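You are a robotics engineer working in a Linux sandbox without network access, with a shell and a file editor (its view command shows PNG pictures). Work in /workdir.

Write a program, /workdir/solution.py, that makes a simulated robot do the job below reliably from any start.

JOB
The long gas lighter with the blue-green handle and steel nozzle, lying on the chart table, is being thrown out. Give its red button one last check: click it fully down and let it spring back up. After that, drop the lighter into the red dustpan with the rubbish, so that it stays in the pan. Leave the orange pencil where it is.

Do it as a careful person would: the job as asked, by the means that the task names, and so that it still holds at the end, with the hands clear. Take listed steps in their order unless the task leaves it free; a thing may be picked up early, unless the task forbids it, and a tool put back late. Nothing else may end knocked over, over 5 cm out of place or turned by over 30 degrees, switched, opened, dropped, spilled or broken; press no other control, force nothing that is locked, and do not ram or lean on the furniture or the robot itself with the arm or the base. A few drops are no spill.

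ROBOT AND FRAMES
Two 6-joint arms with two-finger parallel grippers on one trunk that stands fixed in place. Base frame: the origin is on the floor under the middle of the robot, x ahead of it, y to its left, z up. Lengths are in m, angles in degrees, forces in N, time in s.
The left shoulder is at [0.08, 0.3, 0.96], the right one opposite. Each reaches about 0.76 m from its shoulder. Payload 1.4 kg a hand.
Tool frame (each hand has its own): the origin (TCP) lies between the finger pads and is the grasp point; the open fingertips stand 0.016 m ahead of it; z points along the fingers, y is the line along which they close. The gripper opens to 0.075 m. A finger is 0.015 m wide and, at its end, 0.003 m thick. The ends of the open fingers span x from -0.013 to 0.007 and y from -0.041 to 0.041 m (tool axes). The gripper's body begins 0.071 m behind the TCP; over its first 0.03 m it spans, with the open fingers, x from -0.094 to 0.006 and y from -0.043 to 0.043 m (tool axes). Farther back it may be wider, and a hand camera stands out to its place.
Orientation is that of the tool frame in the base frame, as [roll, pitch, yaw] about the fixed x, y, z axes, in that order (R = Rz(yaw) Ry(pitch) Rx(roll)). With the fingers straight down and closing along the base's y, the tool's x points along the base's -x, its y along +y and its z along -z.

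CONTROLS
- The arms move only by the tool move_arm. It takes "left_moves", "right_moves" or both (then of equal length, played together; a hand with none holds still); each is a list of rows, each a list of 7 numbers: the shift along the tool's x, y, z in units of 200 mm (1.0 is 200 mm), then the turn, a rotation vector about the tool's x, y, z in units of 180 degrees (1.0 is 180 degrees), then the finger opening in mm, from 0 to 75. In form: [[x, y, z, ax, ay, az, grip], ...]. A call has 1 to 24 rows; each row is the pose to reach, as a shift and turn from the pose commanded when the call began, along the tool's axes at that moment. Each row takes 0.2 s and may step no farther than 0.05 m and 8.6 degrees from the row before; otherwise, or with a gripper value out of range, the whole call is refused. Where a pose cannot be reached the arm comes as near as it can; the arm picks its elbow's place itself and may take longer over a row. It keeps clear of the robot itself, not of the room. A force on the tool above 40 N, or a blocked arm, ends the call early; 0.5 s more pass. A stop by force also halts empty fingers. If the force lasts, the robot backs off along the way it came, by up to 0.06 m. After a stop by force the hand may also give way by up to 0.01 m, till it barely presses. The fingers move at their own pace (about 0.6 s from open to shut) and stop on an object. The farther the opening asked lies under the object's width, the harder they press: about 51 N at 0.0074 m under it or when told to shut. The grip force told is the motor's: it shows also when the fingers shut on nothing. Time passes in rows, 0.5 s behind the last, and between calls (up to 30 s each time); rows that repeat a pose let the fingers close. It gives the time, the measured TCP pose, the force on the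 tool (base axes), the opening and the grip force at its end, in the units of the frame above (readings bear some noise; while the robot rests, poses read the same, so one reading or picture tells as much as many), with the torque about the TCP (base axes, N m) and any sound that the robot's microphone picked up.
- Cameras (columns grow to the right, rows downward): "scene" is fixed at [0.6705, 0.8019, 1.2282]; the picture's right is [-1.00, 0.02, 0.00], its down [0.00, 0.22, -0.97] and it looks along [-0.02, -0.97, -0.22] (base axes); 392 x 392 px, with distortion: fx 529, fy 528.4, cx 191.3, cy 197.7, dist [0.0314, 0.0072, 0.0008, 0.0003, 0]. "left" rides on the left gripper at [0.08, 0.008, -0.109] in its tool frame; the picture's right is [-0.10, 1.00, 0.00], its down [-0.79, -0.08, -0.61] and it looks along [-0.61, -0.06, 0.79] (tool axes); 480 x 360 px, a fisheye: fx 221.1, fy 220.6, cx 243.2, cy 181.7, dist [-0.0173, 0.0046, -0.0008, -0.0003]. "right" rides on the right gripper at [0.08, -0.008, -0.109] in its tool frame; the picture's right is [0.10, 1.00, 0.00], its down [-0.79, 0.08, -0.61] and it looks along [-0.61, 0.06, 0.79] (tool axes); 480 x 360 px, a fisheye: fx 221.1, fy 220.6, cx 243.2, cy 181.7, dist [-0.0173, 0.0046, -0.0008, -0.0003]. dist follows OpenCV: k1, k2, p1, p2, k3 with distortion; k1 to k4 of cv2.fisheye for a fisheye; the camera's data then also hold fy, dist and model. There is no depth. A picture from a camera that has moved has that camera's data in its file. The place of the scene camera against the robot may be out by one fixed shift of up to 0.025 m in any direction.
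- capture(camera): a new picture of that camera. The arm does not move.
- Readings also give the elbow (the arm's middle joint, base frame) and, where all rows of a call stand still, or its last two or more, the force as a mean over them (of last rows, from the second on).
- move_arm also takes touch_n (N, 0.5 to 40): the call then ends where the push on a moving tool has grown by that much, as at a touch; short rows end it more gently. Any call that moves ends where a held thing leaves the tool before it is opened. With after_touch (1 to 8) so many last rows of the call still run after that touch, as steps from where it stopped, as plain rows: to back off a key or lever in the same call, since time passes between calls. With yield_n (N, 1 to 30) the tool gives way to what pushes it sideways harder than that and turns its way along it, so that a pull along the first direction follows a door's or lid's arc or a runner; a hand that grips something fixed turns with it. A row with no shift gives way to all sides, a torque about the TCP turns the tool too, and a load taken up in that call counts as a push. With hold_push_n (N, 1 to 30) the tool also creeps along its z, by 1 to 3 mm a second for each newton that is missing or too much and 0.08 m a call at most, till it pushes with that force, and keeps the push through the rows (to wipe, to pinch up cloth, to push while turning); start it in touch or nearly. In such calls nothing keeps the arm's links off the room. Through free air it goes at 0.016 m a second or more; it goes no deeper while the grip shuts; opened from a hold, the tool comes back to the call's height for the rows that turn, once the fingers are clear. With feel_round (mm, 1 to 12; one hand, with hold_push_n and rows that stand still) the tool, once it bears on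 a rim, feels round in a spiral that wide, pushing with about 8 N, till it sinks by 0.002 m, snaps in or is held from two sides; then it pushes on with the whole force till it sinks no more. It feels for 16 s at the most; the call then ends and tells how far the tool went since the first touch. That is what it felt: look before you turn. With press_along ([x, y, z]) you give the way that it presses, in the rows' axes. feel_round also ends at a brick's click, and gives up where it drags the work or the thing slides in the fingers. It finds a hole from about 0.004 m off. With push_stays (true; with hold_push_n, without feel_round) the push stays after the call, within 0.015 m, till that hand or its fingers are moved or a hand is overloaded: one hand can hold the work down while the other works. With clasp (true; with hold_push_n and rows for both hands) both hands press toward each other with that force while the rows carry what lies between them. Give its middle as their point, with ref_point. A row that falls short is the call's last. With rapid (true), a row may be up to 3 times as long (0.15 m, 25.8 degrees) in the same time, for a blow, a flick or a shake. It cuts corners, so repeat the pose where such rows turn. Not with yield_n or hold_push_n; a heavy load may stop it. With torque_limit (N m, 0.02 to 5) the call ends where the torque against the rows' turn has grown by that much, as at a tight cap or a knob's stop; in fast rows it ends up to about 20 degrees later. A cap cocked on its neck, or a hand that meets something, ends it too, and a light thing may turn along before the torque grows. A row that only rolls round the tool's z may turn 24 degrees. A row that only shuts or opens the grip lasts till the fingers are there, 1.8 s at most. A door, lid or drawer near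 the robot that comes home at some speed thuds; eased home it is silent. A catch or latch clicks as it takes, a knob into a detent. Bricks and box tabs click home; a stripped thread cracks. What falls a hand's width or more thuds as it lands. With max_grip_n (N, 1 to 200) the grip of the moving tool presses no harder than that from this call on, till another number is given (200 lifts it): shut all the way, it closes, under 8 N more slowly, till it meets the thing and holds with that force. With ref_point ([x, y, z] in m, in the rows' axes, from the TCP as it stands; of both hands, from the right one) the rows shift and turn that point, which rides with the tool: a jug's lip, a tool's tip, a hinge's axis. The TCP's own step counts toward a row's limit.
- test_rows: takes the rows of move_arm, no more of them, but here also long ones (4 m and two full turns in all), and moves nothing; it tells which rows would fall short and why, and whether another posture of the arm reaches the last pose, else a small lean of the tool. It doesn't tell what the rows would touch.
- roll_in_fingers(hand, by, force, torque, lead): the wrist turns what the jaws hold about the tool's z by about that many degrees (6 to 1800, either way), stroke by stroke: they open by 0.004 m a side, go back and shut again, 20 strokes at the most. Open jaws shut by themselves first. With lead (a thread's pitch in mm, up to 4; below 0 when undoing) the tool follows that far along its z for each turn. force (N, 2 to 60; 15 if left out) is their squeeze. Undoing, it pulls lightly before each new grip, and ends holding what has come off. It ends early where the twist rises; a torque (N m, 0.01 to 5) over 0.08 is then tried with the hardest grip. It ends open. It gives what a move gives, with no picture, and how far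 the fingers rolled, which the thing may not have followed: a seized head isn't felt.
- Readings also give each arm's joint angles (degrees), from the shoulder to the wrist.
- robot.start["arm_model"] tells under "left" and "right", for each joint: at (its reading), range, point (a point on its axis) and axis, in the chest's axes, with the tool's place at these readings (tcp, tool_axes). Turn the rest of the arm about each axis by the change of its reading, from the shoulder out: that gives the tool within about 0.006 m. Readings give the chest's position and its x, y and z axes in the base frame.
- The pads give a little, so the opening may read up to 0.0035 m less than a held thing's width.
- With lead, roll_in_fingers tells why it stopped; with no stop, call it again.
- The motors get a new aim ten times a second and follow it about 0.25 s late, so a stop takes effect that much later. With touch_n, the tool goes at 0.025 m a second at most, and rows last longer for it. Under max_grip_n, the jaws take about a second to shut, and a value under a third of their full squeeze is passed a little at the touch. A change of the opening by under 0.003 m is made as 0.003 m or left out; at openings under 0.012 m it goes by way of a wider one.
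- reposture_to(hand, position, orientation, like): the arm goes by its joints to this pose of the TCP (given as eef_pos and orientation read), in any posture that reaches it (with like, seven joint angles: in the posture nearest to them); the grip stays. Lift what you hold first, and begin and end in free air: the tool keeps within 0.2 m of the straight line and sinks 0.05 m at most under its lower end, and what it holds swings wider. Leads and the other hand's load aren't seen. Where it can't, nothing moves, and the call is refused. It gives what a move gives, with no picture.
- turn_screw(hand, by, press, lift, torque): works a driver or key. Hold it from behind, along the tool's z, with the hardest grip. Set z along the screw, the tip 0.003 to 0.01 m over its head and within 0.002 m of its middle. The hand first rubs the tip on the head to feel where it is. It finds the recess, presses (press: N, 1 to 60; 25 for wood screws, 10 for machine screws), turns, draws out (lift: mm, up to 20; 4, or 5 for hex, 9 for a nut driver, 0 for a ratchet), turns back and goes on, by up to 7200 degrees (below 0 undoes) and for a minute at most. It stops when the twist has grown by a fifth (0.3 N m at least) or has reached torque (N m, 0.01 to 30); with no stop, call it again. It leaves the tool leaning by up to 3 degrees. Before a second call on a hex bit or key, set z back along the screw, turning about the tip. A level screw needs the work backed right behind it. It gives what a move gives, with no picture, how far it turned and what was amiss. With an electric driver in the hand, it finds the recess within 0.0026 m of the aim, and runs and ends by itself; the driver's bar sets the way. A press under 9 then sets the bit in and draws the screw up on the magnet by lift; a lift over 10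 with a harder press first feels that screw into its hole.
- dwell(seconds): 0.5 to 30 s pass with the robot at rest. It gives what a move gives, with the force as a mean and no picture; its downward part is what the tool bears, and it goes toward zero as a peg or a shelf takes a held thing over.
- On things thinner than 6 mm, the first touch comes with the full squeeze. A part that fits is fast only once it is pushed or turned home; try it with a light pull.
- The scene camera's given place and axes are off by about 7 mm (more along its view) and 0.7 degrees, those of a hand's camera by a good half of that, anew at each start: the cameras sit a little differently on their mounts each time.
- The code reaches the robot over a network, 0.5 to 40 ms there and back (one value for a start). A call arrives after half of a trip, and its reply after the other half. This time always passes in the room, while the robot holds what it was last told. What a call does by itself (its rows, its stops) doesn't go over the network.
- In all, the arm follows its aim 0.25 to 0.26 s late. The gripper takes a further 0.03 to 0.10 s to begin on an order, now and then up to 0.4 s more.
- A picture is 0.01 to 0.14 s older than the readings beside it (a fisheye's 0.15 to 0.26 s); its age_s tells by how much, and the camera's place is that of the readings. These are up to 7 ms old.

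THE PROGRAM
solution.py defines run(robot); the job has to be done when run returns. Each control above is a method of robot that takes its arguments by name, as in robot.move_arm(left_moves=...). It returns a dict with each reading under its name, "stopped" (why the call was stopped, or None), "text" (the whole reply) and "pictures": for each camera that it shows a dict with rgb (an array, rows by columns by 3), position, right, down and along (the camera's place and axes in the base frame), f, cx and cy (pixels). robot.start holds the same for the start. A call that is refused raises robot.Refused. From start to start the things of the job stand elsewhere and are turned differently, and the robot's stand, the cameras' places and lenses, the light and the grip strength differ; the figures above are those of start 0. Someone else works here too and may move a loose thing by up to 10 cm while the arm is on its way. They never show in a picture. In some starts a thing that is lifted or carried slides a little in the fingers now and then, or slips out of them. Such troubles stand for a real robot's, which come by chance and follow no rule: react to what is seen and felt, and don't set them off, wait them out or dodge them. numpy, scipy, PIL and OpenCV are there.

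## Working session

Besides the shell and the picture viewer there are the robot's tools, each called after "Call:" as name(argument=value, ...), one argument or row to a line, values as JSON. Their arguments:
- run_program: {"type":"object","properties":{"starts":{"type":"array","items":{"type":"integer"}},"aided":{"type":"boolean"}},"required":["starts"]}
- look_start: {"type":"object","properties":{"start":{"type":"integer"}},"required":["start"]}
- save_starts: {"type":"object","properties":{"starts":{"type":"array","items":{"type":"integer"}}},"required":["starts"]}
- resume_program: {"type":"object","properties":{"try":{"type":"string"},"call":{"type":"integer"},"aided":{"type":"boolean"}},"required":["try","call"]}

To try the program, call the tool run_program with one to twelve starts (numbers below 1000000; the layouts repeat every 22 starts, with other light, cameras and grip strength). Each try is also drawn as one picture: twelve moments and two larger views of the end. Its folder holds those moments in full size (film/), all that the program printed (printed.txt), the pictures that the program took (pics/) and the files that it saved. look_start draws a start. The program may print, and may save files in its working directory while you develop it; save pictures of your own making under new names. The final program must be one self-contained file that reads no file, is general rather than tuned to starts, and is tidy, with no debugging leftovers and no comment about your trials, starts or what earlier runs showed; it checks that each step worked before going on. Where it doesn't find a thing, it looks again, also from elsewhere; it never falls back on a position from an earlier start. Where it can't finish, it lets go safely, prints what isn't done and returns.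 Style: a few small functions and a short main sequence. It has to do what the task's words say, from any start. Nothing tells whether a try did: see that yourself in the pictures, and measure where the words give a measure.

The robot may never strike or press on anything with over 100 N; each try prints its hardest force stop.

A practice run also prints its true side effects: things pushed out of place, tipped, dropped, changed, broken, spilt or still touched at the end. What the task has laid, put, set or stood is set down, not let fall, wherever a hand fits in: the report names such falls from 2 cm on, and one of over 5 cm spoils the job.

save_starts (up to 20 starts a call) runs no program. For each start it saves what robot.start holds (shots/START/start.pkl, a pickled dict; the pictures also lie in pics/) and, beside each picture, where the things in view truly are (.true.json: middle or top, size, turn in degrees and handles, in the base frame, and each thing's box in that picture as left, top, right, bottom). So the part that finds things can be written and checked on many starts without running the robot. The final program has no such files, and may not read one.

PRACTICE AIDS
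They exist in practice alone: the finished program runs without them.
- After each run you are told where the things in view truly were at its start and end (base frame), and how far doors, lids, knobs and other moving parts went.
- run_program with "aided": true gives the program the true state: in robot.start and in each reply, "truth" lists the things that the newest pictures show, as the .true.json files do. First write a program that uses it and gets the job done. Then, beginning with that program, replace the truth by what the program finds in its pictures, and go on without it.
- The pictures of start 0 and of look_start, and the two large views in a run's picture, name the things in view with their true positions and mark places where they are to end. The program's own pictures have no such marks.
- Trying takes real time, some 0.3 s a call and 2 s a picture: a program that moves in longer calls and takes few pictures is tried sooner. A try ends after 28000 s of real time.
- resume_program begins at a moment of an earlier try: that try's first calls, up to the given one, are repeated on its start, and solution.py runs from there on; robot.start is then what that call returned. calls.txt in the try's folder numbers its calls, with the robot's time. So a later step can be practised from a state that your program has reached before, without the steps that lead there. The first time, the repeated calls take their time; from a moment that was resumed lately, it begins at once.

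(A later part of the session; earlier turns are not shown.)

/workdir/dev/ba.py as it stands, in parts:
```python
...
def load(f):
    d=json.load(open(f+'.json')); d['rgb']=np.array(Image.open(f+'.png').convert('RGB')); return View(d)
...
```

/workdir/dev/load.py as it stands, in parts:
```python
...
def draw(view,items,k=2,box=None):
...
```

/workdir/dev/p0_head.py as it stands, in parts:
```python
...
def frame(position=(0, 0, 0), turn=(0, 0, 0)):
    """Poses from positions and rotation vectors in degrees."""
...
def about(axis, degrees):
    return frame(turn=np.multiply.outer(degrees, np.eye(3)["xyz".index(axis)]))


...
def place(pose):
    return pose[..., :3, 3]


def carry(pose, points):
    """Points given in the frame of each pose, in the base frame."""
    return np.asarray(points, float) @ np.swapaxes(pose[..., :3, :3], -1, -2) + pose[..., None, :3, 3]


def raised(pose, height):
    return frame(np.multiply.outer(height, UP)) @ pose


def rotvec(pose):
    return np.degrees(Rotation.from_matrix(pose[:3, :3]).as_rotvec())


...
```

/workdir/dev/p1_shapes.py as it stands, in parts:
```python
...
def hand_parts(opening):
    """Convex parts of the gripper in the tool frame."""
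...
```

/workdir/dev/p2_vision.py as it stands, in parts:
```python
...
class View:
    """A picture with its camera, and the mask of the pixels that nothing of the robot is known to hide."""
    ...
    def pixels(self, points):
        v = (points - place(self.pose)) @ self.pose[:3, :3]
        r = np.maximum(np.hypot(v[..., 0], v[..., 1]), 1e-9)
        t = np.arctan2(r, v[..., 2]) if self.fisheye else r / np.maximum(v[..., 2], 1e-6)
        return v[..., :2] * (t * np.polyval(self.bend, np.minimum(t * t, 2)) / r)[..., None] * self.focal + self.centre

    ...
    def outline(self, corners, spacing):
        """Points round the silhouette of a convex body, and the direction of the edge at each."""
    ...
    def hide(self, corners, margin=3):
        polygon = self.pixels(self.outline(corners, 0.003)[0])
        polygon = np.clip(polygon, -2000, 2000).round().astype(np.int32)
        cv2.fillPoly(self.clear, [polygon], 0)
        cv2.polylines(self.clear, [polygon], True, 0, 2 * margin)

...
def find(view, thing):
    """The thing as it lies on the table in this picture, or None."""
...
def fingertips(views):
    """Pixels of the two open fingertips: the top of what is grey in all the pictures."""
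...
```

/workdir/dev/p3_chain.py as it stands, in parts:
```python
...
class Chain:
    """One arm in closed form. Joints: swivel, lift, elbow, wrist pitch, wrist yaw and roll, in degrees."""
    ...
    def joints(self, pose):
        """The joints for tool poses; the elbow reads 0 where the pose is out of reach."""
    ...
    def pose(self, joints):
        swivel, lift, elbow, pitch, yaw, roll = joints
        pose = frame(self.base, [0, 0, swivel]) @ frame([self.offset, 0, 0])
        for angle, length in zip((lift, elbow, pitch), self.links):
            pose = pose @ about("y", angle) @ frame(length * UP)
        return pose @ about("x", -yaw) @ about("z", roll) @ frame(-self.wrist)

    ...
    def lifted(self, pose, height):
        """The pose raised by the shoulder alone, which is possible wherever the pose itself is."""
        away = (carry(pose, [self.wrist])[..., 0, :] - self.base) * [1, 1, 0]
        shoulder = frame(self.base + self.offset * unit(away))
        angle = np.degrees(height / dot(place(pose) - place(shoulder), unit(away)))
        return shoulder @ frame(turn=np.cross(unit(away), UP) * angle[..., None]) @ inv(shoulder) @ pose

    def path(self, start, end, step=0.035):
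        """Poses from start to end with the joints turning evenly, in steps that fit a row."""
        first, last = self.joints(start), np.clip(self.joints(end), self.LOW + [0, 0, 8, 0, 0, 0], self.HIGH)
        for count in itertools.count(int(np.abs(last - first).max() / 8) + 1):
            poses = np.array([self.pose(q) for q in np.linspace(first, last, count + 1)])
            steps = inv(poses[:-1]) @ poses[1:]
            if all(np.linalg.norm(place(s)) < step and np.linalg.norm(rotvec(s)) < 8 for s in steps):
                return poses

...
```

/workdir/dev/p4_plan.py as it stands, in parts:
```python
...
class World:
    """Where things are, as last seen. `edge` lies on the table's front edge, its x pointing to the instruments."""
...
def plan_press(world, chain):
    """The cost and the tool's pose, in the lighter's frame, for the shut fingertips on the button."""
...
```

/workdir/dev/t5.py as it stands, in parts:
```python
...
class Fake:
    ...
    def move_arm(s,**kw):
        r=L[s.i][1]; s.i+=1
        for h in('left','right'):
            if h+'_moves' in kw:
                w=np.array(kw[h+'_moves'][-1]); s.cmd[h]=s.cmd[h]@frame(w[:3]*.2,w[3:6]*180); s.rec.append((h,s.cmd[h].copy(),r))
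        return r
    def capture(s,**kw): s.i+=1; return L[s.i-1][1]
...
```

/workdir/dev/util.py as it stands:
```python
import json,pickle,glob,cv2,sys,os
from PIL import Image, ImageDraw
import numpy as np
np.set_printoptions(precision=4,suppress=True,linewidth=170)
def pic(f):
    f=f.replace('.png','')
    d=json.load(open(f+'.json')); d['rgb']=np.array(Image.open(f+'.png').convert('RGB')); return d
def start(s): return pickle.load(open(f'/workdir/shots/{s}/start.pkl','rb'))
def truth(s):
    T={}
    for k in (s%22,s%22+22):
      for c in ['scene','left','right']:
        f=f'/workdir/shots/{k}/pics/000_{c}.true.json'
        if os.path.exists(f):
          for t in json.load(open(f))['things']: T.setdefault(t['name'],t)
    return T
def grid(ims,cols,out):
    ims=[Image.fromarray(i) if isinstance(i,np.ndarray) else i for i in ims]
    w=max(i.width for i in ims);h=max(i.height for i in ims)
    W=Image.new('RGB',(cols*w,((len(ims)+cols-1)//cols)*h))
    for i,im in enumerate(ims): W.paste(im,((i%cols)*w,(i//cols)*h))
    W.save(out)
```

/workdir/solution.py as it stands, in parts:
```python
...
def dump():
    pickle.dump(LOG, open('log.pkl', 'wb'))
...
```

View /workdir/start0/pics/000_scene.png

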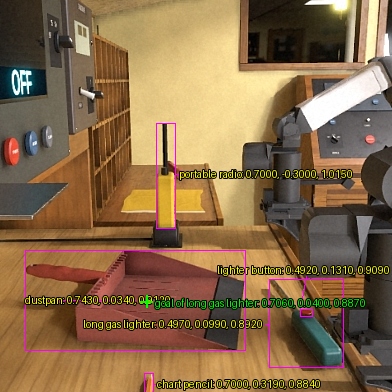

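```bash
cd /workdir && ls runs/* | head -60; cat dev/t3.py dev/t4.py dev/sheet.py; python -c "
import json
print(json.dumps(json.load(open('shots/0/pics/000_scene.true.json')),indent=0)[:3500].replace('\n',' '))"; nproc
```

```text
runs/003_start0:
calls.txt
film
film.png
log.pkl
pics
printed.txt
solution.py

runs/004_start0:
calls.txt
film
film.png
log.pkl
pics
printed.txt
solution.py
exec(open('load.py').read())
T=truth(0); V=[]
for run in ['003_start0','004_start0']:
  L=pickle.load(open(f'../runs/{run}/log.pkl','rb'))
  for i,e in enumerate(L):
    if e[0]!='cap' or 'left' not in e[1]['pictures']: continue
    c='left'; last=[x[1] for x in L[:i] if x[0]!='cap'][-1]
    v=View(e[1]['pictures'][c]); tp=toolpose(last,c)
    for part in hand_parts(last[c+'_gripper_width']): v.hide(carry(tp,part),6)
    p=find(v,PAN); g=[g for g in guesses(v,LIGHTER) if g[2] is LIGHTER.rests[0]]
    if p.match<.85 or not g or g[0][0]<1.2: continue
    s=Sighting(v,LIGHTER,g[0][1],lying(v,g[0][2]))
    V.append((v,s.pose,p.pose@inv(true_pan(T['dustpan']))@true_lighter(T['long gas lighter'])))
print(len(V))
def ev(hl,rad,br,bx=.035,bh=.004,bz=.019):
    B=np.array([bx,0,bz])
    LIGHTER.parts=[(rounded_box(np.array([hl,.014,.012]),rad),'teal',.004),(np.vstack([disc(br)+B,disc(br)+B-bh*UP]),'red',.003)]
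    M=[];D=[];Bm=[]
    for v,p,tr in V:
        s=Sighting(v,LIGHTER,p,lying(v,LIGHTER.rests[0]))
        o=[]
        for part in LIGHTER.parts:
            pts,edge,n,f,seen=edges_near(v,s.pose,part,2.5); m=dot(v.pixels(carry(s.pose,pts))-edge,n)[f]; o+=[np.abs(m).mean(),m.mean()]
        M.append(o); E=inv(tr)@s.pose; D.append([*(place(E)*1000),*rotvec(E)])
    print(hl,rad,br,bx,bh,bz,np.mean(M,0).round(3),np.mean(D,0).round(1),np.std(D,0).round(1))
ev(.06,.005,.0075)
for rad in (.006,.007,.008): ev(.06,rad,.008)
for hl in (.059,.061): ev(hl,.007,.008)
ev(.06,.007,.008,bh=.002); ev(.06,.007,.008,bh=.006); ev(.06,.007,.008,bx=.036); ev(.06,.007,.008,bx=.034)
ims=[]
for s,h in [(0,'left'),(1,'left'),(10,'left'),(8,'right'),(9,'right'),(10,'right')]:
    v=View(start(s)['pictures'][h]); a=v.rgb[130:200,160:330].astype(np.uint8); b=np.repeat((v.masks['dark'][130:200,160:330,None]*255).astype(np.uint8),3,2)
    ims.append(cv2.resize(np.vstack([a,b]),None,fx=3,fy=3))
grid(ims,3,'/tmp/z.png')
exec(open('load.py').read())
ims=[]
for s,h in [(10,'left'),(9,'left'),(8,'right'),(9,'right')]:
    d=start(s); v=View(d['pictures'][h]); T=toolpose(d,h); print(place(inv(T)@v.pose), rotvec(inv(T)@v.pose))
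    v.tips=v.pixels(carry(T,[[.005,-.039,.016],[.005,.039,.016]])); tips=fingertips([v])
    tip3=carry(T,[[.005,-.039,.016],[.005,.039,.016]]); P0=v.pose.copy()
    def f(x):
        v.pose=P0@frame(x/1000); return (v.pixels(tip3)-tips).ravel()
    r=least_squares(f,np.zeros(3)); f(r.x); print(s,h,r.x,r.fun)
    im=cv2.resize(v.rgb.astype(np.uint8),None,fx=2,fy=2)
    for part in hand_parts(.075):
        u=v.pixels(v.outline(carry(T,part),.003)[0]); cv2.polylines(im,[np.clip(u*2+.5,-3000,3000).round().astype(np.int32)],True,(0,255,0),1)
    ims.append(im[200:,60:900])
grid(ims,2,'/tmp/z.png')
import sys,glob
from PIL import Image, ImageDraw
def sheet(files,out,cols=3,k=1):
    ims=[Image.open(f).convert('RGB') for f in files]
    w=max(i.width for i in ims)*k;h=max(i.height for i in ims)*k
    W=Image.new('RGB',(cols*w,((len(ims)+cols-1)//cols)*h))
    for i,(im,f) in enumerate(zip(ims,files)):
        im=im.resize((im.width*k,im.height*k),Image.BICUBIC); ImageDraw.Draw(im).text((2,2),f.split('/')[-1],fill=(0,255,0))
        W.paste(im,((i%cols)*w,(i//cols)*h))
    W.save(out)
if __name__=='__main__':
    sheet(sys.argv[3:],sys.argv[1],int(sys.argv[2]))
{ "time_s": 0.0, "things": [ { "name": "lighter button", "centre": [ 0.492, 0.131, 0.909 ], "handles": [ [ 0.492, 0.131, 0.911 ] ], "moves": "slides", "axis": [ 0.0, 0.0, -1.0 ], "now": -0.0, "shut_open": [ 0.0, 0.003 ], "box": [ 300, 309, 312, 316 ] }, { "name": "long gas lighter", "centre": [ 0.497, 0.099, 0.892 ], "size": [ 0.255, 0.028, 0.024 ], "yaw": -83.0, "tilt": 0, "foot_top_z": [ 0.88, 0.904 ], "handles": [ [ 0.487, 0.176, 0.892 ] ], "box": [ 269, 279, 343, 367 ] }, { "name": "dustpan", "centre": [ 0.743, 0.034, 0.912 ], "size": [ 0.343, 0.245, 0.064 ], "yaw": 171.0, "tilt": 0, "foot_top_z": [ 0.88, 0.944 ], "handles":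 [ [ 0.861, 0.017, 0.929 ] ], "box": [ 25, 250, 245, 350 ] }, { "name": "pilot book door latch", "centre": [ 0.455, -0.158, 0.84 ], "handles": [ [ 0.452, -0.158, 0.84 ] ], "moves": "turns", "axis": [ 1.0, 0.0, 0.0 ], "pivot": [ 0.48, -0.158, 0.84 ], "now": 0.0, "shut_open": [ 0.0, 90.0 ] }, { "name": "chart pencil", "centre": [ 0.7, 0.319, 0.884 ], "size": [ 0.16, 0.008, 0.008 ], "yaw": -90.0, "tilt": 1, "foot_top_z": [ 0.88, 0.888 ], "box": [ 144, 373, 153, 399 ] }, { "name": "portable radio", "centre": [ 0.7, -0.3, 1.015 ], "size": [ 0.058, 0.038, 0.24 ], "yaw": -90.0, "tilt": 0, "foot_top_z": [ 0.895, 1.135 ], "box": [ 156, 123, 175, 228 ] }, { "name": "top navigation drawer", "centre": [ 0.631, 0.11, 0.724 ], "handles": [ [ 0.439, 0.11, 0.747 ] ], "moves": "slides", "axis": [ -1.0, 0.0, 0.0 ], "now": 0.0, "shut_open": [ 0.0, 0.336 ] }, { "name": "pilot book door", "centre": [ 0.471, -0.239, 0.476 ], "handles": [ [ 0.439, -0.096, 0.74 ] ], "moves": "turns", "axis": [ 0.0, 0.0, 1.0 ], "pivot": [ 0.464, -0.412, 0.121 ], "now": 0.0, "shut_open": [ 0.0, 105.0 ] }, { "name": "harbour chart", "centre": [ 0.65, 0.64, 0.88 ], "corners": [ [ 0.811, 0.438, 0.881 ], [ 0.789, 0.858, 0.88 ], [ 0.489, 0.842, 0.88 ], [ 0.511, 0.422, 0.88 ] ], "top_z": 0.881, "own_corners": [ [ 0.489, 0.842, 0.88 ], [ 0.511, 0.422, 0.88 ], [ 0.811, 0.438, 0.881 ], [ 0.789, 0.858, 0.88 ] ], "lies_open": 1.0 }, { "name": "top chart drawer", "centre": [ 0.628, 0.63, 0.743 ], "handles": [ [ 0.439, 0.63, 0.765 ] ], "moves": "slides", "axis": [ -1.0, 0.0, 0.0 ], "now": 0.0, "shut_open": [ 0.0, 0.336 ] } ] }
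2
```

```bash
cd /workdir/dev && cat > p5_arm.py <<'EOF'
# ---------------------------------------------------------------- the arms

class Arm:
    """One arm with its gripper and camera. `lag` is how far each joint's command is ahead of its reading."""

    FRICTION = np.array([0.3, 1.1, 0.8, 0.6, 0.35, 0.4])

    def __init__(self, robot, name):
        self.robot, self.name = robot, name
        self.chain = Chain(robot.start["arm_model"][name], np.array(robot.start["chest position"]))
        self.opening, self.lag = 0.075, np.zeros(6)
        self.read(robot.start)
        self.mount = inv(self.pose) @ View(robot.start["pictures"][name]).pose

    def read(self, reply):
        turn = Rotation.from_euler("xyz", reply[f"{self.name}_orientation"], degrees=True)
        self.pose = frame(reply[f"{self.name}_eef_pos"], np.degrees(turn.as_rotvec()))
        self.joints = self.chain.joints(self.pose)
        self.force = np.array(reply[f"{self.name}_wrist_force"])
        self.width = reply[f"{self.name}_gripper_width"]
        self.reply = reply

    def play(self, poses, **options):
        """Shift the command as from the first of these poses to the others. False if the arm was stopped."""
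        for first in range(0, len(poses) - 1, 24):
            steps = inv(poses[first]) @ poses[first + 1:first + 25]
            rows = [np.r_[place(step) / 0.2, rotvec(step) / 180, 1000 * self.opening].tolist() for step in steps]
            self.read(self.robot.move_arm(**{f"{self.name}_moves": rows}, **options))
            if self.reply["stopped"]:
                return False
        return True

    def command(self, joints, **options):
        done = self.play(self.chain.path(self.joints + self.lag, joints), **options)
        self.lag = joints - self.joints if done else np.zeros(6)
        return done

    def move(self, goal, **options):
        """Go to a pose, leading each joint by its friction."""
        target = self.chain.joints(goal)
        way = np.sign(target - self.joints) * (np.abs(target - self.joints) > 0.08)
        lead = np.where(way, way * np.maximum(0.7 * self.FRICTION, way * self.lag), self.lag)
        return self.command(target + lead, **options)

    def fingers(self, opening, **options):
        self.opening = opening
        self.play(np.array([np.eye(4)] * 3), **options)

    def look(self):
        self.read(self.robot.dwell(seconds=0.5))
        return self.view(self.robot.capture(camera=self.name)["pictures"][self.name])

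    def view(self, picture):
        view = View(picture)
        view.pose, view.tool = self.pose @ self.mount, self.pose
        for part in hand_parts(self.width):
            view.hide(carry(self.pose, part))
        return view

    def calibrate(self, views):
        """Shift the camera's mount so that the open fingertips lie where the pictures show them."""
        tips, view = carry(views[0].tool, OPEN_TIPS), views[0]
        view.tips = view.pixels(tips)
        seen = fingertips(views)
        fit = least_squares(lambda mm: (view.pixels(tips - view.pose[:3, :3] @ mm / 1000) - seen).ravel(), np.zeros(3))
        print('calib', self.name, fit.x, fit.fun)
        self.mount = self.mount @ frame(fit.x / 1000)
        for view in views:
            view.pose = view.tool @ self.mount


OPEN_TIPS = np.array([[0.005, -0.039, 0.016], [0.005, 0.039, 0.016]])


EOF
python - <<'EOF'
import re
s=open('p3_chain.py').read()
s=s.replace('''    def path(self, start, end, step=0.035):
        """Poses from start to end with the joints turning evenly, in steps that fit a row."""
        first, last = self.joints(start), np.clip(self.joints(end), self.LOW + [0, 0, 8, 0, 0, 0], self.HIGH)
''','''    def path(self, first, last, step=0.035):
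        """Poses with the joints turning evenly from the first angles to the last, in steps that fit a row."""
''')
open('p3_chain.py','w').write(s)
EOF
cat > x1.py <<'EOF'
import pickle
np.set_printoptions(precision=2,suppress=True,linewidth=170)
def tr(r,name):
    return [t for t in r['truth'] if t['name']==name]
def run(robot):
    LOG=[]
    L=Arm(robot,'left'); views=[L.view(robot.start['pictures']['left'])]
    L.move(raised(L.pose,0.10)); 
    L.move(frame([0.42,0.2,1.12],[0,0,-10])@about('y',-32)@FINGERS_DOWN); v=L.look(); views.append(v)
    L.calibrate(views)
    w=World(); s=find(v,LIGHTER); p=find(v,PAN); w.lighter=s.level; w.pan=p.level; w.edge=frame([0.458,0,0.88])
    print(s.level, s.match, p.match)
    cost,P=plan_press(w,L.chain); print(cost,P)
    L.fingers(0)
    goal=L.chain.lifted(w.lighter@P,0.06); L.move(goal); L.move(goal)
    rng=np.random.default_rng(0); q0=L.joints.copy(); data=[]
    for k in range(50):
        size=[0.3,0.8,2.0][k%3]
        q=L.joints+L.lag+rng.normal(size=6)*size+0.3*(q0-L.joints)
        L.command(q); a=L.joints.copy(); f=L.force
        if k%5==0: L.read(robot.dwell(seconds=1.5)); L.lag=q-L.joints
        data.append((q,a,L.joints.copy(),f,L.force,L.reply['left_wrist_torque']))
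    for h in (0.06,0.025,0.008):
        v=L.look(); s=find(v,LIGHTER); LOG.append((v.rgb.astype(np.uint8),v.pose,L.pose,s.pose))
        print('seen',h,s.seen,s.match,s.button,s.score,place(s.pose)*1000,rotvec(s.pose), 'tip in lighter',1000*carry(inv(s.pose)@L.pose,[FINGERTIP]))
        goal=L.chain.lifted(s.pose@P,h)
        for k in range(3):
            L.move(goal); print('  err',1000*(place(L.pose)-place(goal)),L.lag)
    v=L.look(); s=find(v,LIGHTER); LOG.append((v.rgb.astype(np.uint8),v.pose,L.pose,s.pose))
    print('seen',s.seen,s.match,s.button,s.score,place(s.pose)*1000,rotvec(s.pose), 'tip in lighter',1000*carry(inv(s.pose)@L.pose,[FINGERTIP]))
    press=[]; cmd=L.chain.pose(L.joints+L.lag); f0=L.force
    for k in range(1,25):
        q=L.chain.joints(raised(cmd,-0.003*k)); ok=L.command(q)
        t=robot.capture(camera='scene') if k%2==0 else None
        print(k,ok,'tip',1000*carry(inv(s.pose)@L.pose,[FINGERTIP])[0],'lag',L.lag,'F',L.force,L.reply['left_wrist_torque'], [x for x in L.reply['text'].split('\n') if 'ound' in x], t and [(x['centre'],x.get('now'),x.get('tilt')) for x in tr(t,'lighter button')+tr(t,'long gas lighter')])
        press.append((q,L.joints.copy(),L.force,L.reply['left_wrist_torque']))
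        if not ok or L.force[2]>30: break
    print(L.reply['text'])
    v=L.look(); LOG.append((v.rgb.astype(np.uint8),v.pose,L.pose,s.pose))
    L.move(L.chain.lifted(s.pose@P,0.03)); print(L.reply['text']); L.look()
    pickle.dump(dict(data=data,press=press,LOG=LOG),open('log.pkl','wb'))
EOF
cat p[0-8]_*.py x1.py > ../solution.py
```

```text
(no output)
```

Call:
run_program(
  starts=[0],
  aided=true,
)

```text
start 0: the program ran to its end; ended at 101 s after 125 calls; force stops 0; side effects: lighter trigger is still touched; picture: runs/005_start0/film.png
truly, at the start (base frame, m): lighter button middle [0.492, 0.131, 0.909], slid to -0.0 (shut 0.0, open 0.003); long gas lighter middle [0.497, 0.099, 0.892], turned -83.0 degrees; dustpan middle [0.743, 0.034, 0.912], turned 171.0 degrees; pilot book door latch middle [0.455, -0.158, 0.84], turned to 0.0 degrees (shut 0.0, open 90.0); chart pencil middle [0.7, 0.319, 0.884], turned -90.0 degrees; portable radio middle [0.7, -0.3, 1.015], turned -90.0 degrees; top navigation drawer middle [0.631, 0.11, 0.724], slid to 0.0 (shut 0.0, open 0.336); pilot book door middle [0.471, -0.239, 0.476], turned to 0.0 degrees (shut 0.0, open 105.0); harbour chart middle [0.65, 0.64, 0.88], its own corners [[0.489, 0.842, 0.88], [0.511, 0.422, 0.88], [0.811, 0.438, 0.881], [0.789, 0.858, 0.88]], 100% lying open; top chart drawer middle [0.628, 0.63, 0.743], slid to 0.0 (shut 0.0, open 0.336)
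truly, at the end (base frame, m): lighter button middle [0.498, 0.131, 0.907], slid to 0.0019 (shut 0.0, open 0.003); long gas lighter middle [0.503, 0.098, 0.892], turned -82.0 degrees; dustpan middle [0.743, 0.034, 0.912], turned 171.0 degrees; pilot book door latch middle [0.455, -0.158, 0.84], turned to 0.0 degrees (shut 0.0, open 90.0); top navigation drawer middle [0.631, 0.11, 0.724], slid to 0.0 (shut 0.0, open 0.336); chart pencil middle [0.7, 0.319, 0.884], turned -90.0 degrees; portable radio middle [0.7, -0.3, 1.015], turned -90.0 degrees; third navigation drawer middle [0.631, 0.11, 0.543], slid to 0.0 (shut 0.0, open 0.336); plotter clear button middle [0.843, 0.09, 1.15], slid to -0.0 (shut 0.0, open 0.003); plotter mark button middle [0.843, 0.165, 1.15], slid to -0.0 (shut 0.0, open 0.003); pilot book door middle [0.471, -0.239, 0.476], turned to 0.0 degrees (shut 0.0, open 105.0); plotter power button middle [0.843, 0.24, 1.15], slid to -0.0 (shut 0.0, open 0.003)
truly, parts that move: lighter button slides from 0 (shut) to 3 (open) mm: -0 at the start, -0 to 3 on the way, 1.9 at the end; pilot book door latch turns from 0 (shut) to 90 (open) degrees: 0 at the start, 0 to 0 on the way, 0 at the end; top navigation drawer slides from 0 (shut) to 336 (open) mm: 0 at the start, 0 to 0 on the way, 0 at the end; pilot book door turns from 0 (shut) to 105 (open) degrees: 0 at the start, 0 to 0 on the way, 0 at the end; top chart drawer slides from 0 (shut) to 336 (open) mm: 0 at the start, 0 to 0 on the way, 0 at the end; plotter mark button slides from 0 (shut) to 3 (open) mm: -0 at the start, -0 to -0 on the way, -0 at the end; plotter power button slides from 0 (shut) to 3 (open) mm: -0 at the start, -0 to -0 on the way, -0 at the end; plotter clear button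 slides from 0 (shut) to 3 (open) mm: -0 at the start, -0 to -0 on the way, -0 at the end
 -0.28 21.41] lag [ 0.74  6.35  1.47 -4.81 -1.5   0.45] F [-2.5 -1.7 20.9] [0.21, 0.19, -0.01] [] None
20 True tip [35.75 -0.12 21.12] lag [ 0.83  6.7   1.44 -4.87 -1.67  0.56] F [-2.9 -1.4 21.2] [0.21, 0.2, 0.0] [] [([0.497, 0.131, 0.906], 0.003, None), ([0.501, 0.098, 0.892], None, 0)]
21 True tip [35.76  0.02 20.93] lag [ 0.84  6.9   1.72 -5.27 -1.73  0.57] F [-2.7 -1.2 23.2] [0.25, 0.17, -0.05] [] None
22 True tip [35.85  0.05 20.75] lag [ 0.95  7.55  1.21 -4.97 -1.99  0.61] F [-4.3 -0.8 22.8] [0.22, 0.17, -0.01] [] [([0.497, 0.131, 0.906], 0.003, None), ([0.501, 0.098, 0.892], None, 0)]
23 True tip [35.66  0.17 20.66] lag [ 0.92  7.69  1.63 -5.54 -1.99  0.58] F [-4.7 -0.7 24.7] [0.25, 0.23, 0.01] [] None
24 True tip [35.8   0.68 20.5 ] lag [ 0.99  8.11  1.5  -5.48 -2.21  0.67] F [-5.6  0.3 25. ] [0.21, 0.25, 0.04] [] [([0.498, 0.131, 0.906], 0.003, None), ([0.502, 0.098, 0.892], None, 0)]
time: 97.7
left_eef_pos: [0.4945, 0.1242, 0.919]
left_orientation: [170.5, 9.3, 95.0]
left_wrist_force: [-5.6, 0.3, 25.0]
left_wrist_torque: [0.21, 0.25, 0.04]
left_gripper_width: 0.0
left_gripper_force: 39.5
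left_joint angles: [25.5, 38.5, 0.0, 66.8, 61.8, 86.9, -58.3]
left_elbow: [0.2261, 0.221, 1.1671]
right_eef_pos: [0.3973, -0.2991, 0.8845]
right_orientation: [179.6, 0.1, -179.8]
right_wrist_force: [-0.4, 0.1, 0.0]
right_wrist_torque: [0.01, -0.02, 0.01]
right_gripper_width: 0.075
right_gripper_force: 0.2
right_joint angles: [0.0, 26.7, 0.0, 93.4, 59.8, 89.6, -0.3]
right_elbow: [0.1989, -0.3, 1.196]
left joints allow a turn about the tool's z of: [50.0, -180.0]
chest position: [-0.0005, -0.0001, 0.9602]
chest axes: [[1.0, 0.0, 0.0006], [0.0, 1.0, 0.0001], [-0.0006, -0.0001, 1.0]]
time: 99.8
left_eef_pos: [0.4962, 0.1243, 0.9218]
left_orientation: [175.9, 6.9, 96.2]
left_wrist_force: [-7.8, 1.0, 10.0]
left_wrist_torque: [0.19, -0.05, -0.05]
left_gripper_width: 0.0
left_gripper_force: 39.9
left_joint angles: [25.2, 46.4, 0.0, 52.1, 74.4, 86.3, -58.1]
left_elbow: [0.251, 0.21, 1.1419]
right_eef_pos: [0.3973, -0.2991, 0.8845]
right_orientation: [179.6, 0.1, -179.8]
right_wrist_force: [0.0, 0.1, -1.2]
right_wrist_torque: [0.01, 0.04, -0.02]
right_gripper_width: 0.075
right_gripper_force: 0.1
right_joint angles: [0.0, 26.7, 0.0, 93.4, 59.8, 89.6, -0.3]
right_elbow: [0.1989, -0.3, 1.196]
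left joints allow a turn about the tool's z of: [60.0, -180.0]
chest position: [-0.0002, -0.0001, 0.9602]
chest axes: [[1.0, 0.0, 0.0002], [0.0, 1.0, 0.0001], [-0.0002, -0.0001, 1.0]]
```

```bash
cd /workdir && head -75 runs/005_start0/printed.txt | cut -c1-260; ls runs/005_start0/pics | head -30
```

```text
calib left [3.72 1.86 5.3 ] [ 0.04  0.36 -0.02 -0.35]
[[ 0.1   0.99  0.    0.49]
 [-0.99  0.1   0.    0.16]
 [ 0.    0.    1.    0.89]
 [ 0.    0.    0.    1.  ]] 0.9278350515463918 0.9247311827956989
0.20889416218808388 [[-0.99  0.    0.1   0.04]
 [ 0.01  0.99  0.1  -0.  ]
 [-0.1   0.1  -0.99  0.04]
 [ 0.    0.    0.    1.  ]]
seen 0.06 0.8131868131868132 0.972972972972973 1.0 1.2230704 [491.22 154.45 881.56] [ -2.31  -0.51 -84.39] tip in lighter [[ 61.37   9.22 106.81]]
  err [-3.35  0.76 -5.22] [ 0.29  0.03 -1.87  0.79  0.29  0.3 ]
  err [0.05 0.66 2.48] [ 0.2   1.52 -2.63  1.39  0.37  0.13]
  err [-0.05 -1.64  0.48] [-0.03  1.33 -2.21  1.17  0.37 -0.29]
seen 0.025 0.9120879120879121 0.9759036144578314 1.0 1.3216637 [490.23 155.94 883.12] [ -2.82  -0.69 -84.17] tip in lighter [[44.46  3.17 78.18]]
  err [-8.06  1.93 -8.5 ] [ 0.41  1.19 -0.96  0.65 -0.25 -0.03]
  err [-2.46  0.53 -5.4 ] [ 0.41 -0.5  -2.58  0.44 -0.08  0.39]
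  err [ 2.64 -0.87  0.8 ] [ 0.37  0.88 -2.67  1.2   0.22  0.63]
seen 0.008 0.9130434782608695 0.9880952380952381 1.0 1.4071863 [490.2  158.33 883.32] [ -3.15  -0.93 -83.86] tip in lighter [[43.27  4.67 44.88]]
  err [-5.72  2.29 -1.37] [ 0.39  1.58 -0.89  0.96 -0.16  0.38]
  err [-3.02  2.49 -1.47] [ 0.35  2.06 -2.02 -0.28  0.   -0.06]
  err [-2.22  1.39 -1.67] [ 0.36  2.08 -2.41  0.16 -0.4   0.25]
seen 0.8444444444444444 0.881578947368421 0.631578947368421 1.0472046 [491.67 158.1  882.53] [ -2.2    1.29 -83.37] tip in lighter [[34.64 -2.56 27.7 ]]
1 True tip [35.42 -1.89 27.53] lag [ 0.44  1.96 -1.59 -0.37 -0.5   0.24] F [-7.3  2.9  0.2] [0.03, 0.06, -0.02] [] None
2 True tip [35.28 -1.56 27.45] lag [ 0.37  1.91 -0.84 -1.02 -0.4   0.19] F [ 1.1 -0.3  3.7] [0.01, 0.1, 0.0] [] [([0.496, 0.131, 0.909], -0.0, None), ([0.5, 0.098, 0.892], None, 0)]
3 True tip [35.2  -1.31 26.36] lag [ 0.35  1.85 -0.3  -1.5  -0.4   0.17] F [ 4.  -1.8  7.5] [0.04, 0.11, 0.01] [] None
4 True tip [35.29 -1.31 26.06] lag [ 0.36  1.81  0.37 -2.14 -0.4   0.18] F [ 5.  -2.6  9.8] [0.04, 0.09, -0.03] [] [([0.496, 0.131, 0.908], 0.0012, None), ([0.5, 0.098, 0.892], None, 0)]
5 True tip [35.65 -1.4  26.07] lag [ 0.4   2.58 -0.29 -1.66 -0.41  0.3 ] F [ 6.5 -3.  10.7] [0.09, 0.16, -0.07] [] None
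6 True tip [35.46 -1.24 25.78] lag [ 0.39  2.68  0.13 -2.1  -0.46  0.3 ] F [ 6.4 -2.9 10.3] [0.09, 0.15, -0.02] [] [([0.496, 0.131, 0.908], 0.0013, None), ([0.501, 0.098, 0.892], None, 0)]
7 True tip [35.29 -0.88 24.69] lag [ 0.36  2.65  0.62 -2.56 -0.46  0.26] F [ 2.9 -2.  11.5] [0.04, 0.11, -0.02] [] None
8 True tip [35.43 -0.99 24.91] lag [ 0.39  3.28  0.24 -2.36 -0.48  0.25] F [ 2.1 -1.7 11.1] [0.11, 0.19, 0.01] [] [([0.496, 0.131, 0.907], 0.0016, None), ([0.501, 0.098, 0.892], None, 0)]
9 True tip [35.24 -0.8  24.62] lag [ 0.4   3.52  0.42 -2.61 -0.59  0.27] F [ 5.2 -3.4 13.3] [0.2, 0.16, 0.01] [] None
10 True tip [35.15 -0.81 24.03] lag [ 0.39  3.89  0.32 -2.67 -0.59  0.2 ] F [ 2.7 -3.  14.8] [0.11, 0.1, 0.0] [] [([0.496, 0.131, 0.907], 0.0022, None), ([0.501, 0.098, 0.892], None, 0)]
11 True tip [35.15 -0.77 23.63] lag [ 0.41  4.04  0.64 -3.05 -0.64  0.23] F [ 1.7 -2.5 14.7] [0.11, 0.1, -0.01] [] None
12 True tip [35.31 -0.52 23.14] lag [ 0.53  4.11  1.06 -3.46 -0.94  0.32] F [ 2.1 -1.3 15.3] [0.11, 0.11, -0.03] [] [([0.496, 0.131, 0.906], 0.0026, None), ([0.501, 0.098, 0.892], None, 0)]
13 True tip [35.34 -0.48 22.85] lag [ 0.51  4.34  1.27 -3.77 -0.9   0.33] F [ 1.9 -1.6 16.3] [0.09, 0.18, -0.04] [] None
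14 True tip [35.33 -0.66 22.56] lag [ 0.57  4.98  0.76 -3.51 -1.02  0.33] F [-0.1 -1.4 17. ] [0.16, 0.14, -0.02] [] [([0.496, 0.131, 0.906], 0.003, None), ([0.501, 0.098, 0.892], None, 0)]
15 True tip [35.26 -0.58 22.37] lag [ 0.56  5.34  0.77 -3.65 -1.03  0.35] F [-1.2 -0.6 18.1] [0.1, 0.12, -0.03] [] None
16 True tip [35.37 -0.46 22.18] lag [ 0.59  5.49  1.13 -4.08 -1.09  0.38] F [-0.2 -2.  19.3] [0.19, 0.18, -0.02] [] [([0.496, 0.131, 0.906], 0.003, None), ([0.501, 0.098, 0.892], None, 0)]
17 True tip [35.51 -0.41 21.78] lag [ 0.71  5.65  1.43 -4.45 -1.39  0.48] F [-0.6 -1.6 20. ] [0.18, 0.21, -0.03] [] None
18 True tip [35.61 -0.36 21.59] lag [ 0.76  5.95  1.52 -4.69 -1.48  0.44] F [-0.9 -1.  20.9] [0.21, 0.21, -0.01] [] [([0.497, 0.131, 0.906], 0.003, None), ([0.501, 0.098, 0.892], None, 0)]
19 True tip [35.44 -0.28 21.41] lag [ 0.74  6.35  1.47 -4.81 -1.5   0.45] F [-2.5 -1.7 20.9] [0.21, 0.19, -0.01] [] None
20 True tip [35.75 -0.12 21.12] lag [ 0.83  6.7   1.44 -4.87 -1.67  0.56] F [-2.9 -1.4 21.2] [0.21, 0.2, 0.0] [] [([0.497, 0.131, 0.906], 0.003, None), ([0.501, 0.098, 0.892], None, 0)]
21 True tip [35.76  0.02 20.93] lag [ 0.84  6.9   1.72 -5.27 -1.73  0.57] F [-2.7 -1.2 23.2] [0.25, 0.17, -0.05] [] None
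22 True tip [35.85  0.05 20.75] lag [ 0.95  7.55  1.21 -4.97 -1.99  0.61] F [-4.3 -0.8 22.8] [0.22, 0.17, -0.01] [] [([0.497, 0.131, 0.906], 0.003, None), ([0.501, 0.098, 0.892], None, 0)]
23 True tip [35.66  0.17 20.66] lag [ 0.92  7.69  1.63 -5.54 -1.99  0.58] F [-4.7 -0.7 24.7] [0.25, 0.23, 0.01] [] None
24 True tip [35.8   0.68 20.5 ] lag [ 0.99  8.11  1.5  -5.48 -2.21  0.67] F [-5.6  0.3 25. ] [0.21, 0.25, 0.04] [] [([0.498, 0.131, 0.906], 0.003, None), ([0.502, 0.098, 0.892], None, 0)]
time: 97.7
left_eef_pos: [0.4945, 0.1242, 0.919]
left_orientation: [170.5, 9.3, 95.0]
left_wrist_force: [-5.6, 0.3, 25.0]
left_wrist_torque: [0.21, 0.25, 0.04]
left_gripper_width: 0.0
left_gripper_force: 39.5
left_joint angles: [25.5, 38.5, 0.0, 66.8, 61.8, 86.9, -58.3]
left_elbow: [0.2261, 0.221, 1.1671]
right_eef_pos: [0.3973, -0.2991, 0.8845]
right_orientation: [179.6, 0.1, -179.8]
right_wrist_force: [-0.4, 0.1, 0.0]
right_wrist_torque: [0.01, -0.02, 0.01]
right_gripper_width: 0.075
right_gripper_force: 0.2
right_joint angles: [0.0, 26.7, 0.0, 93.4, 59.8, 89.6, -0.3]
right_elbow: [0.1989, -0.3, 1.196]
left joints allow a turn about the tool's z of: [50.0, -180.0]
chest position: [-0.0005, -0.0001, 0.9602]
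chest axes: [[1.0, 0.0, 0.0006], [0.0, 1.0, 0.0001], [-0.0006, -0.0001, 1.0]]
time: 99.8
left_eef_pos: [0.4962, 0.1243, 0.9218]
left_orientation: [175.9, 6.9, 96.2]
left_wrist_force: [-7.8, 1.0, 10.0]
left_wrist_torque: [0.19, -0.05, -0.05]
left_gripper_width: 0.0
left_gripper_force: 39.9
left_joint angles: [25.2, 46.4, 0.0, 52.1, 74.4, 86.3, -58.1]
left_elbow: [0.251, 0.21, 1.1419]
000_left.json
000_left.png
000_right.json
000_right.png
000_scene.json
000_scene.png
004_left.json
004_left.png
080_left.json
080_left.png
086_left.json
086_left.png
092_left.json
092_left.png
097_left.json
097_left.png
101_scene.json
101_scene.png
104_scene.json
104_scene.png
107_scene.json
107_scene.png
110_scene.json
110_scene.png
113_scene.json
113_scene.png
116_scene.json
116_scene.png
119_scene.json
119_scene.png
```

View /workdir/runs/005_start0/film.png

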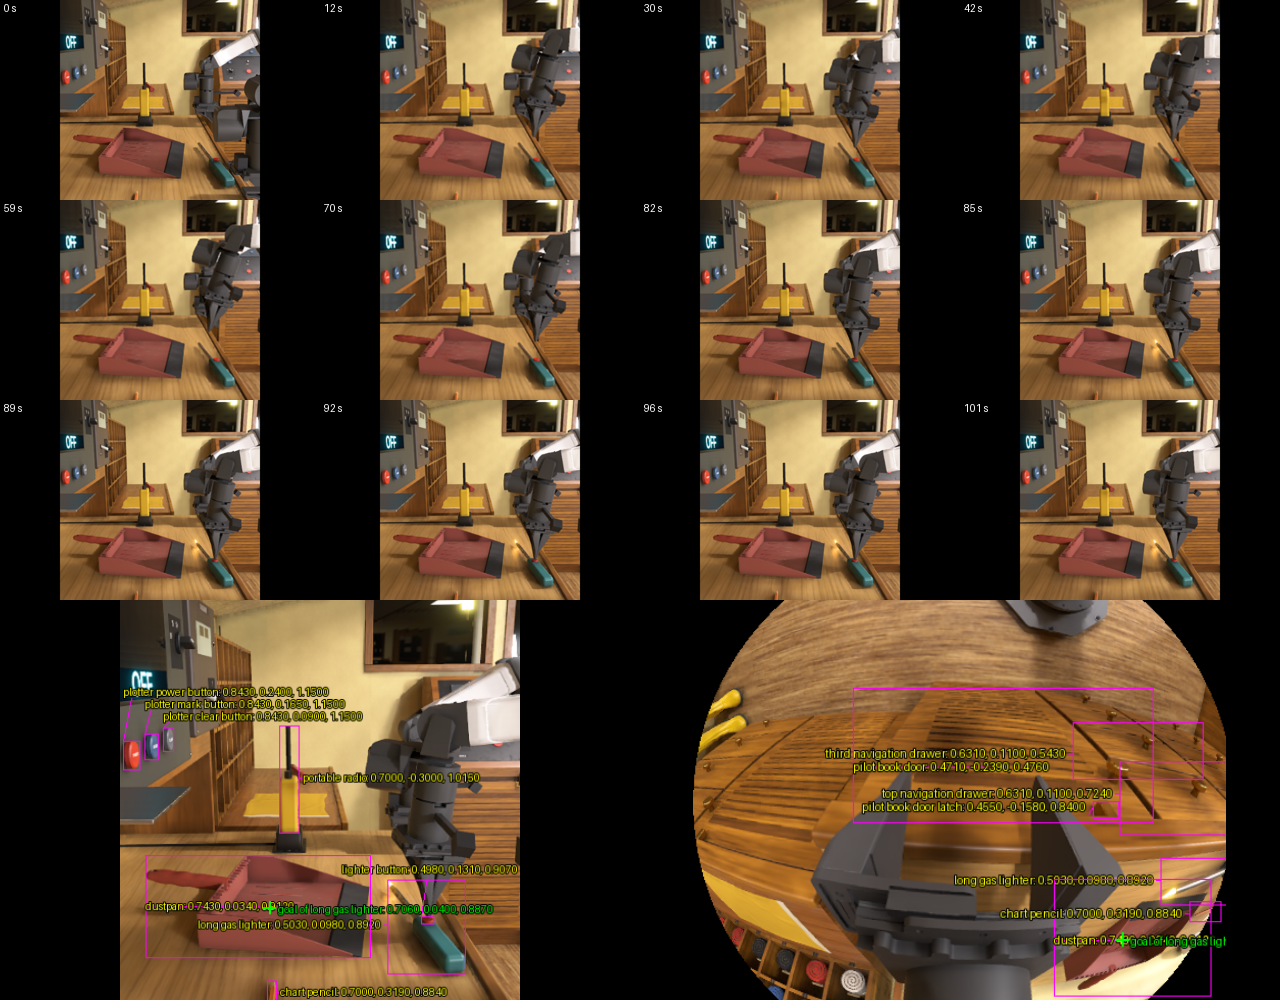

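```bash
cd /workdir/dev && cat > t8.py <<'EOF'
exec(open('load.py').read())
D=pickle.load(open('../runs/005_start0/log.pkl','rb'))
fs=sorted(glob.glob('../runs/005_start0/pics/*_left.png'))[2:]
ims=[]
for f,(rgb,vp,tp,sp) in zip(fs,D['LOG']):
    v=View(pic(f)); print(f,1000*place(inv(tp)@v.pose),1000*place(inv(tp)@vp)); v.pose=vp
    for part in hand_parts(0): v.hide(carry(tp,part))
    im=draw(v,[(LIGHTER,sp)],4)
    for part in hand_parts(0)[:2]:
        u=v.pixels(v.outline(carry(tp,part),.002)[0]); cv2.polylines(im,[np.clip(u*4+1.5,-3000,3000).round().astype(np.int32)],True,(0,255,255),1)
    ims.append(im[90*4:260*4,170*4:320*4])
grid(ims[2:],3,'/tmp/z.png')
d=D['data']
for q,a,b,f,f2,t in d[:30]: print((q-a).round(2),(b-a).round(2),f,t)
EOF
python t8.py
```

```text
../runs/005_start0/pics/080_left.png [  79.7498    7.0556 -109.5394] [  75.8319   10.7628 -106.2911]
../runs/005_start0/pics/086_left.png [  79.7941    6.9607 -109.4742] [  75.8319   10.7628 -106.2911]
../runs/005_start0/pics/092_left.png [  79.641     7.0779 -109.4834] [  75.8319   10.7628 -106.2911]
../runs/005_start0/pics/097_left.png [  79.6068    6.9327 -109.3431] [  75.8319   10.7628 -106.2911]
../runs/005_start0/pics/136_left.png [  79.5073    6.7661 -109.3846] [  75.8319   10.7628 -106.2911]
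[ 0.17  0.7  -1.15  0.23  0.29  0.25] [ 0.01  0.03 -0.05  0.02 -0.    0.01] [-6.4  3.5 -3.4] [-0.01, -0.02, -0.02]
[ 0.35  1.2  -1.74  0.23 -0.1   0.08] [0. 0. 0. 0. 0. 0.] [-5.1  1.7 -0.8] [0.03, -0.01, 0.07]
[ 0.1   0.4  -2.92  0.65 -0.05 -0.13] [0. 0. 0. 0. 0. 0.] [-6.9  3.9 -4.6] [0.02, -0.05, -0.04]
[ 0.23  0.49 -2.19  0.97  0.18 -0.04] [0. 0. 0. 0. 0. 0.] [ 4.2 -3.3  1. ] [0.05, 0.0, 0.06]
[ 0.01  0.4  -1.99  0.81  0.24  0.03] [0. 0. 0. 0. 0. 0.] [-7.6  3.1 -4.3] [0.01, -0.09, -0.04]
[-0.15 -0.01 -1.91  0.86  0.59  0.14] [ 0.06 -0.11 -0.35  0.2  -0.11  0.09] [-9.3  6.  -5.7] [-0.04, -0.04, 0.03]
[ 0.08  0.01 -1.93  0.91  0.6   0.21] [0. 0. 0. 0. 0. 0.] [ 7.2 -4.2  2.7] [-0.01, 0.07, 0.02]
[ 0.32  0.64 -1.94  0.88  0.45  0.2 ] [0. 0. 0. 0. 0. 0.] [ 6.9 -3.3  2.3] [-0.03, 0.13, -0.09]
[ 0.14  1.36 -2.46  1.13  0.3   0.11] [0. 0. 0. 0. 0. 0.] [-11.    4.4  -4.2] [-0.04, -0.1, 0.1]
[-0.02  0.71 -2.08  1.14 -0.23 -0.12] [0. 0. 0. 0. 0. 0.] [-3.4  2.4 -0.9] [-0.01, -0.01, -0.01]
[-0.08 -0.61 -1.37  0.82  0.19 -0.16] [ 0.   -0.18  0.14  0.04 -0.    0.  ] [12.5 -5.3  3. ] [0.0, -0.08, -0.05]
[ 0.24  1.39 -1.62  0.37  0.24  0.26] [0. 0. 0. 0. 0. 0.] [-7.5  3.1 -2.1] [0.02, 0.03, 0.07]
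[-0.16  0.72 -1.88  0.79 -0.03  0.09] [0. 0. 0. 0. 0. 0.] [-5.1  2.8 -1.8] [-0.01, -0.04, 0.03]
[-0.2   1.39 -2.33  1.36  0.08 -0.36] [0. 0. 0. 0. 0. 0.] [-5.8  3.3 -1.2] [0.02, -0.05, -0.07]
[-0.26  1.18 -1.79  1.05  0.15  0.12] [0. 0. 0. 0. 0. 0.] [ 2.3 -0.2  0.3] [0.01, -0.04, 0.0]
[-0.09  0.69 -2.3   0.78  0.58 -0.21] [-0.01  0.04 -0.08  0.03  0.   -0.01] [-2.3  1.8 -2.6] [-0.03, -0.01, -0.03]
[ 0.1  -0.23 -3.1   0.89  0.63 -0.29] [0. 0. 0. 0. 0. 0.] [-0.7  1.5 -2.8] [0.02, 0.01, -0.04]
[ 0.13 -0.22 -1.48  0.23 -0.04  0.08] [0. 0. 0. 0. 0. 0.] [ 9.9 -4.6  3.8] [0.04, 0.08, 0.04]
[-0.06  0.11 -2.23  1.04  0.3  -0.26] [0. 0. 0. 0. 0. 0.] [-2.3  1.8 -1.6] [0.01, -0.06, -0.07]
[ 0.44 -0.02 -1.89  1.02  0.53 -0.08] [0. 0. 0. 0. 0. 0.] [-0.7  0.6 -1. ] [-0.1, -0.04, -0.02]
[ 0.21  1.32 -1.71  0.21  0.34 -0.39] [-0.   -0.1   0.16 -0.15  0.05 -0.01] [-9.9  4.3 -5.3] [0.02, -0.01, -0.07]
[-0.08  0.82 -1.21  0.42  0.15 -0.12] [0. 0. 0. 0. 0. 0.] [-7.6  4.3 -3.1] [-0.01, -0.06, -0.01]
[ 0.01  1.02 -1.33  0.45  0.55  0.23] [0. 0. 0. 0. 0. 0.] [-9.1  4.1 -4.3] [-0.1, -0.04, 0.03]
[ 0.15  0.99 -1.16  0.61  0.67  0.23] [0. 0. 0. 0. 0. 0.] [-7.7  3.7 -2.3] [-0.08, -0.05, 0.05]
[ 0.25 -0.1  -1.91  0.7   0.18  0.2 ] [0. 0. 0. 0. 0. 0.] [-6.1  2.4 -3. ] [-0.04, -0.01, 0.08]
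[ 0.24 -0.61 -1.59  0.47  0.03 -0.21] [ 0.11 -0.01  0.02 -0.06 -0.08 -0.02] [ 3.6 -3.   0.4] [0.02, -0.02, -0.01]
[-0.04 -0.43 -1.17  0.07  0.71 -0.49] [0. 0. 0. 0. 0. 0.] [11.  -6.5  4.9] [0.08, 0.1, 0.01]
[ 0.08 -0.28 -1.17  0.73  0.35 -0.72] [0. 0. 0. 0. 0. 0.] [11.6 -5.1  4.2] [0.0, 0.07, -0.04]
[ 0.06  0.22 -0.81  0.32  0.61 -0.17] [0. 0. 0. 0. 0. 0.] [ 9.5 -5.1  3. ] [0.01, 0.1, 0.06]
[ 0.1  -0.21 -2.1   0.75  0.   -0.52] [0. 0. 0. 0. 0. 0.] [-0.1 -0.5 -1.4] [0.03, -0.07, 0.0]
```

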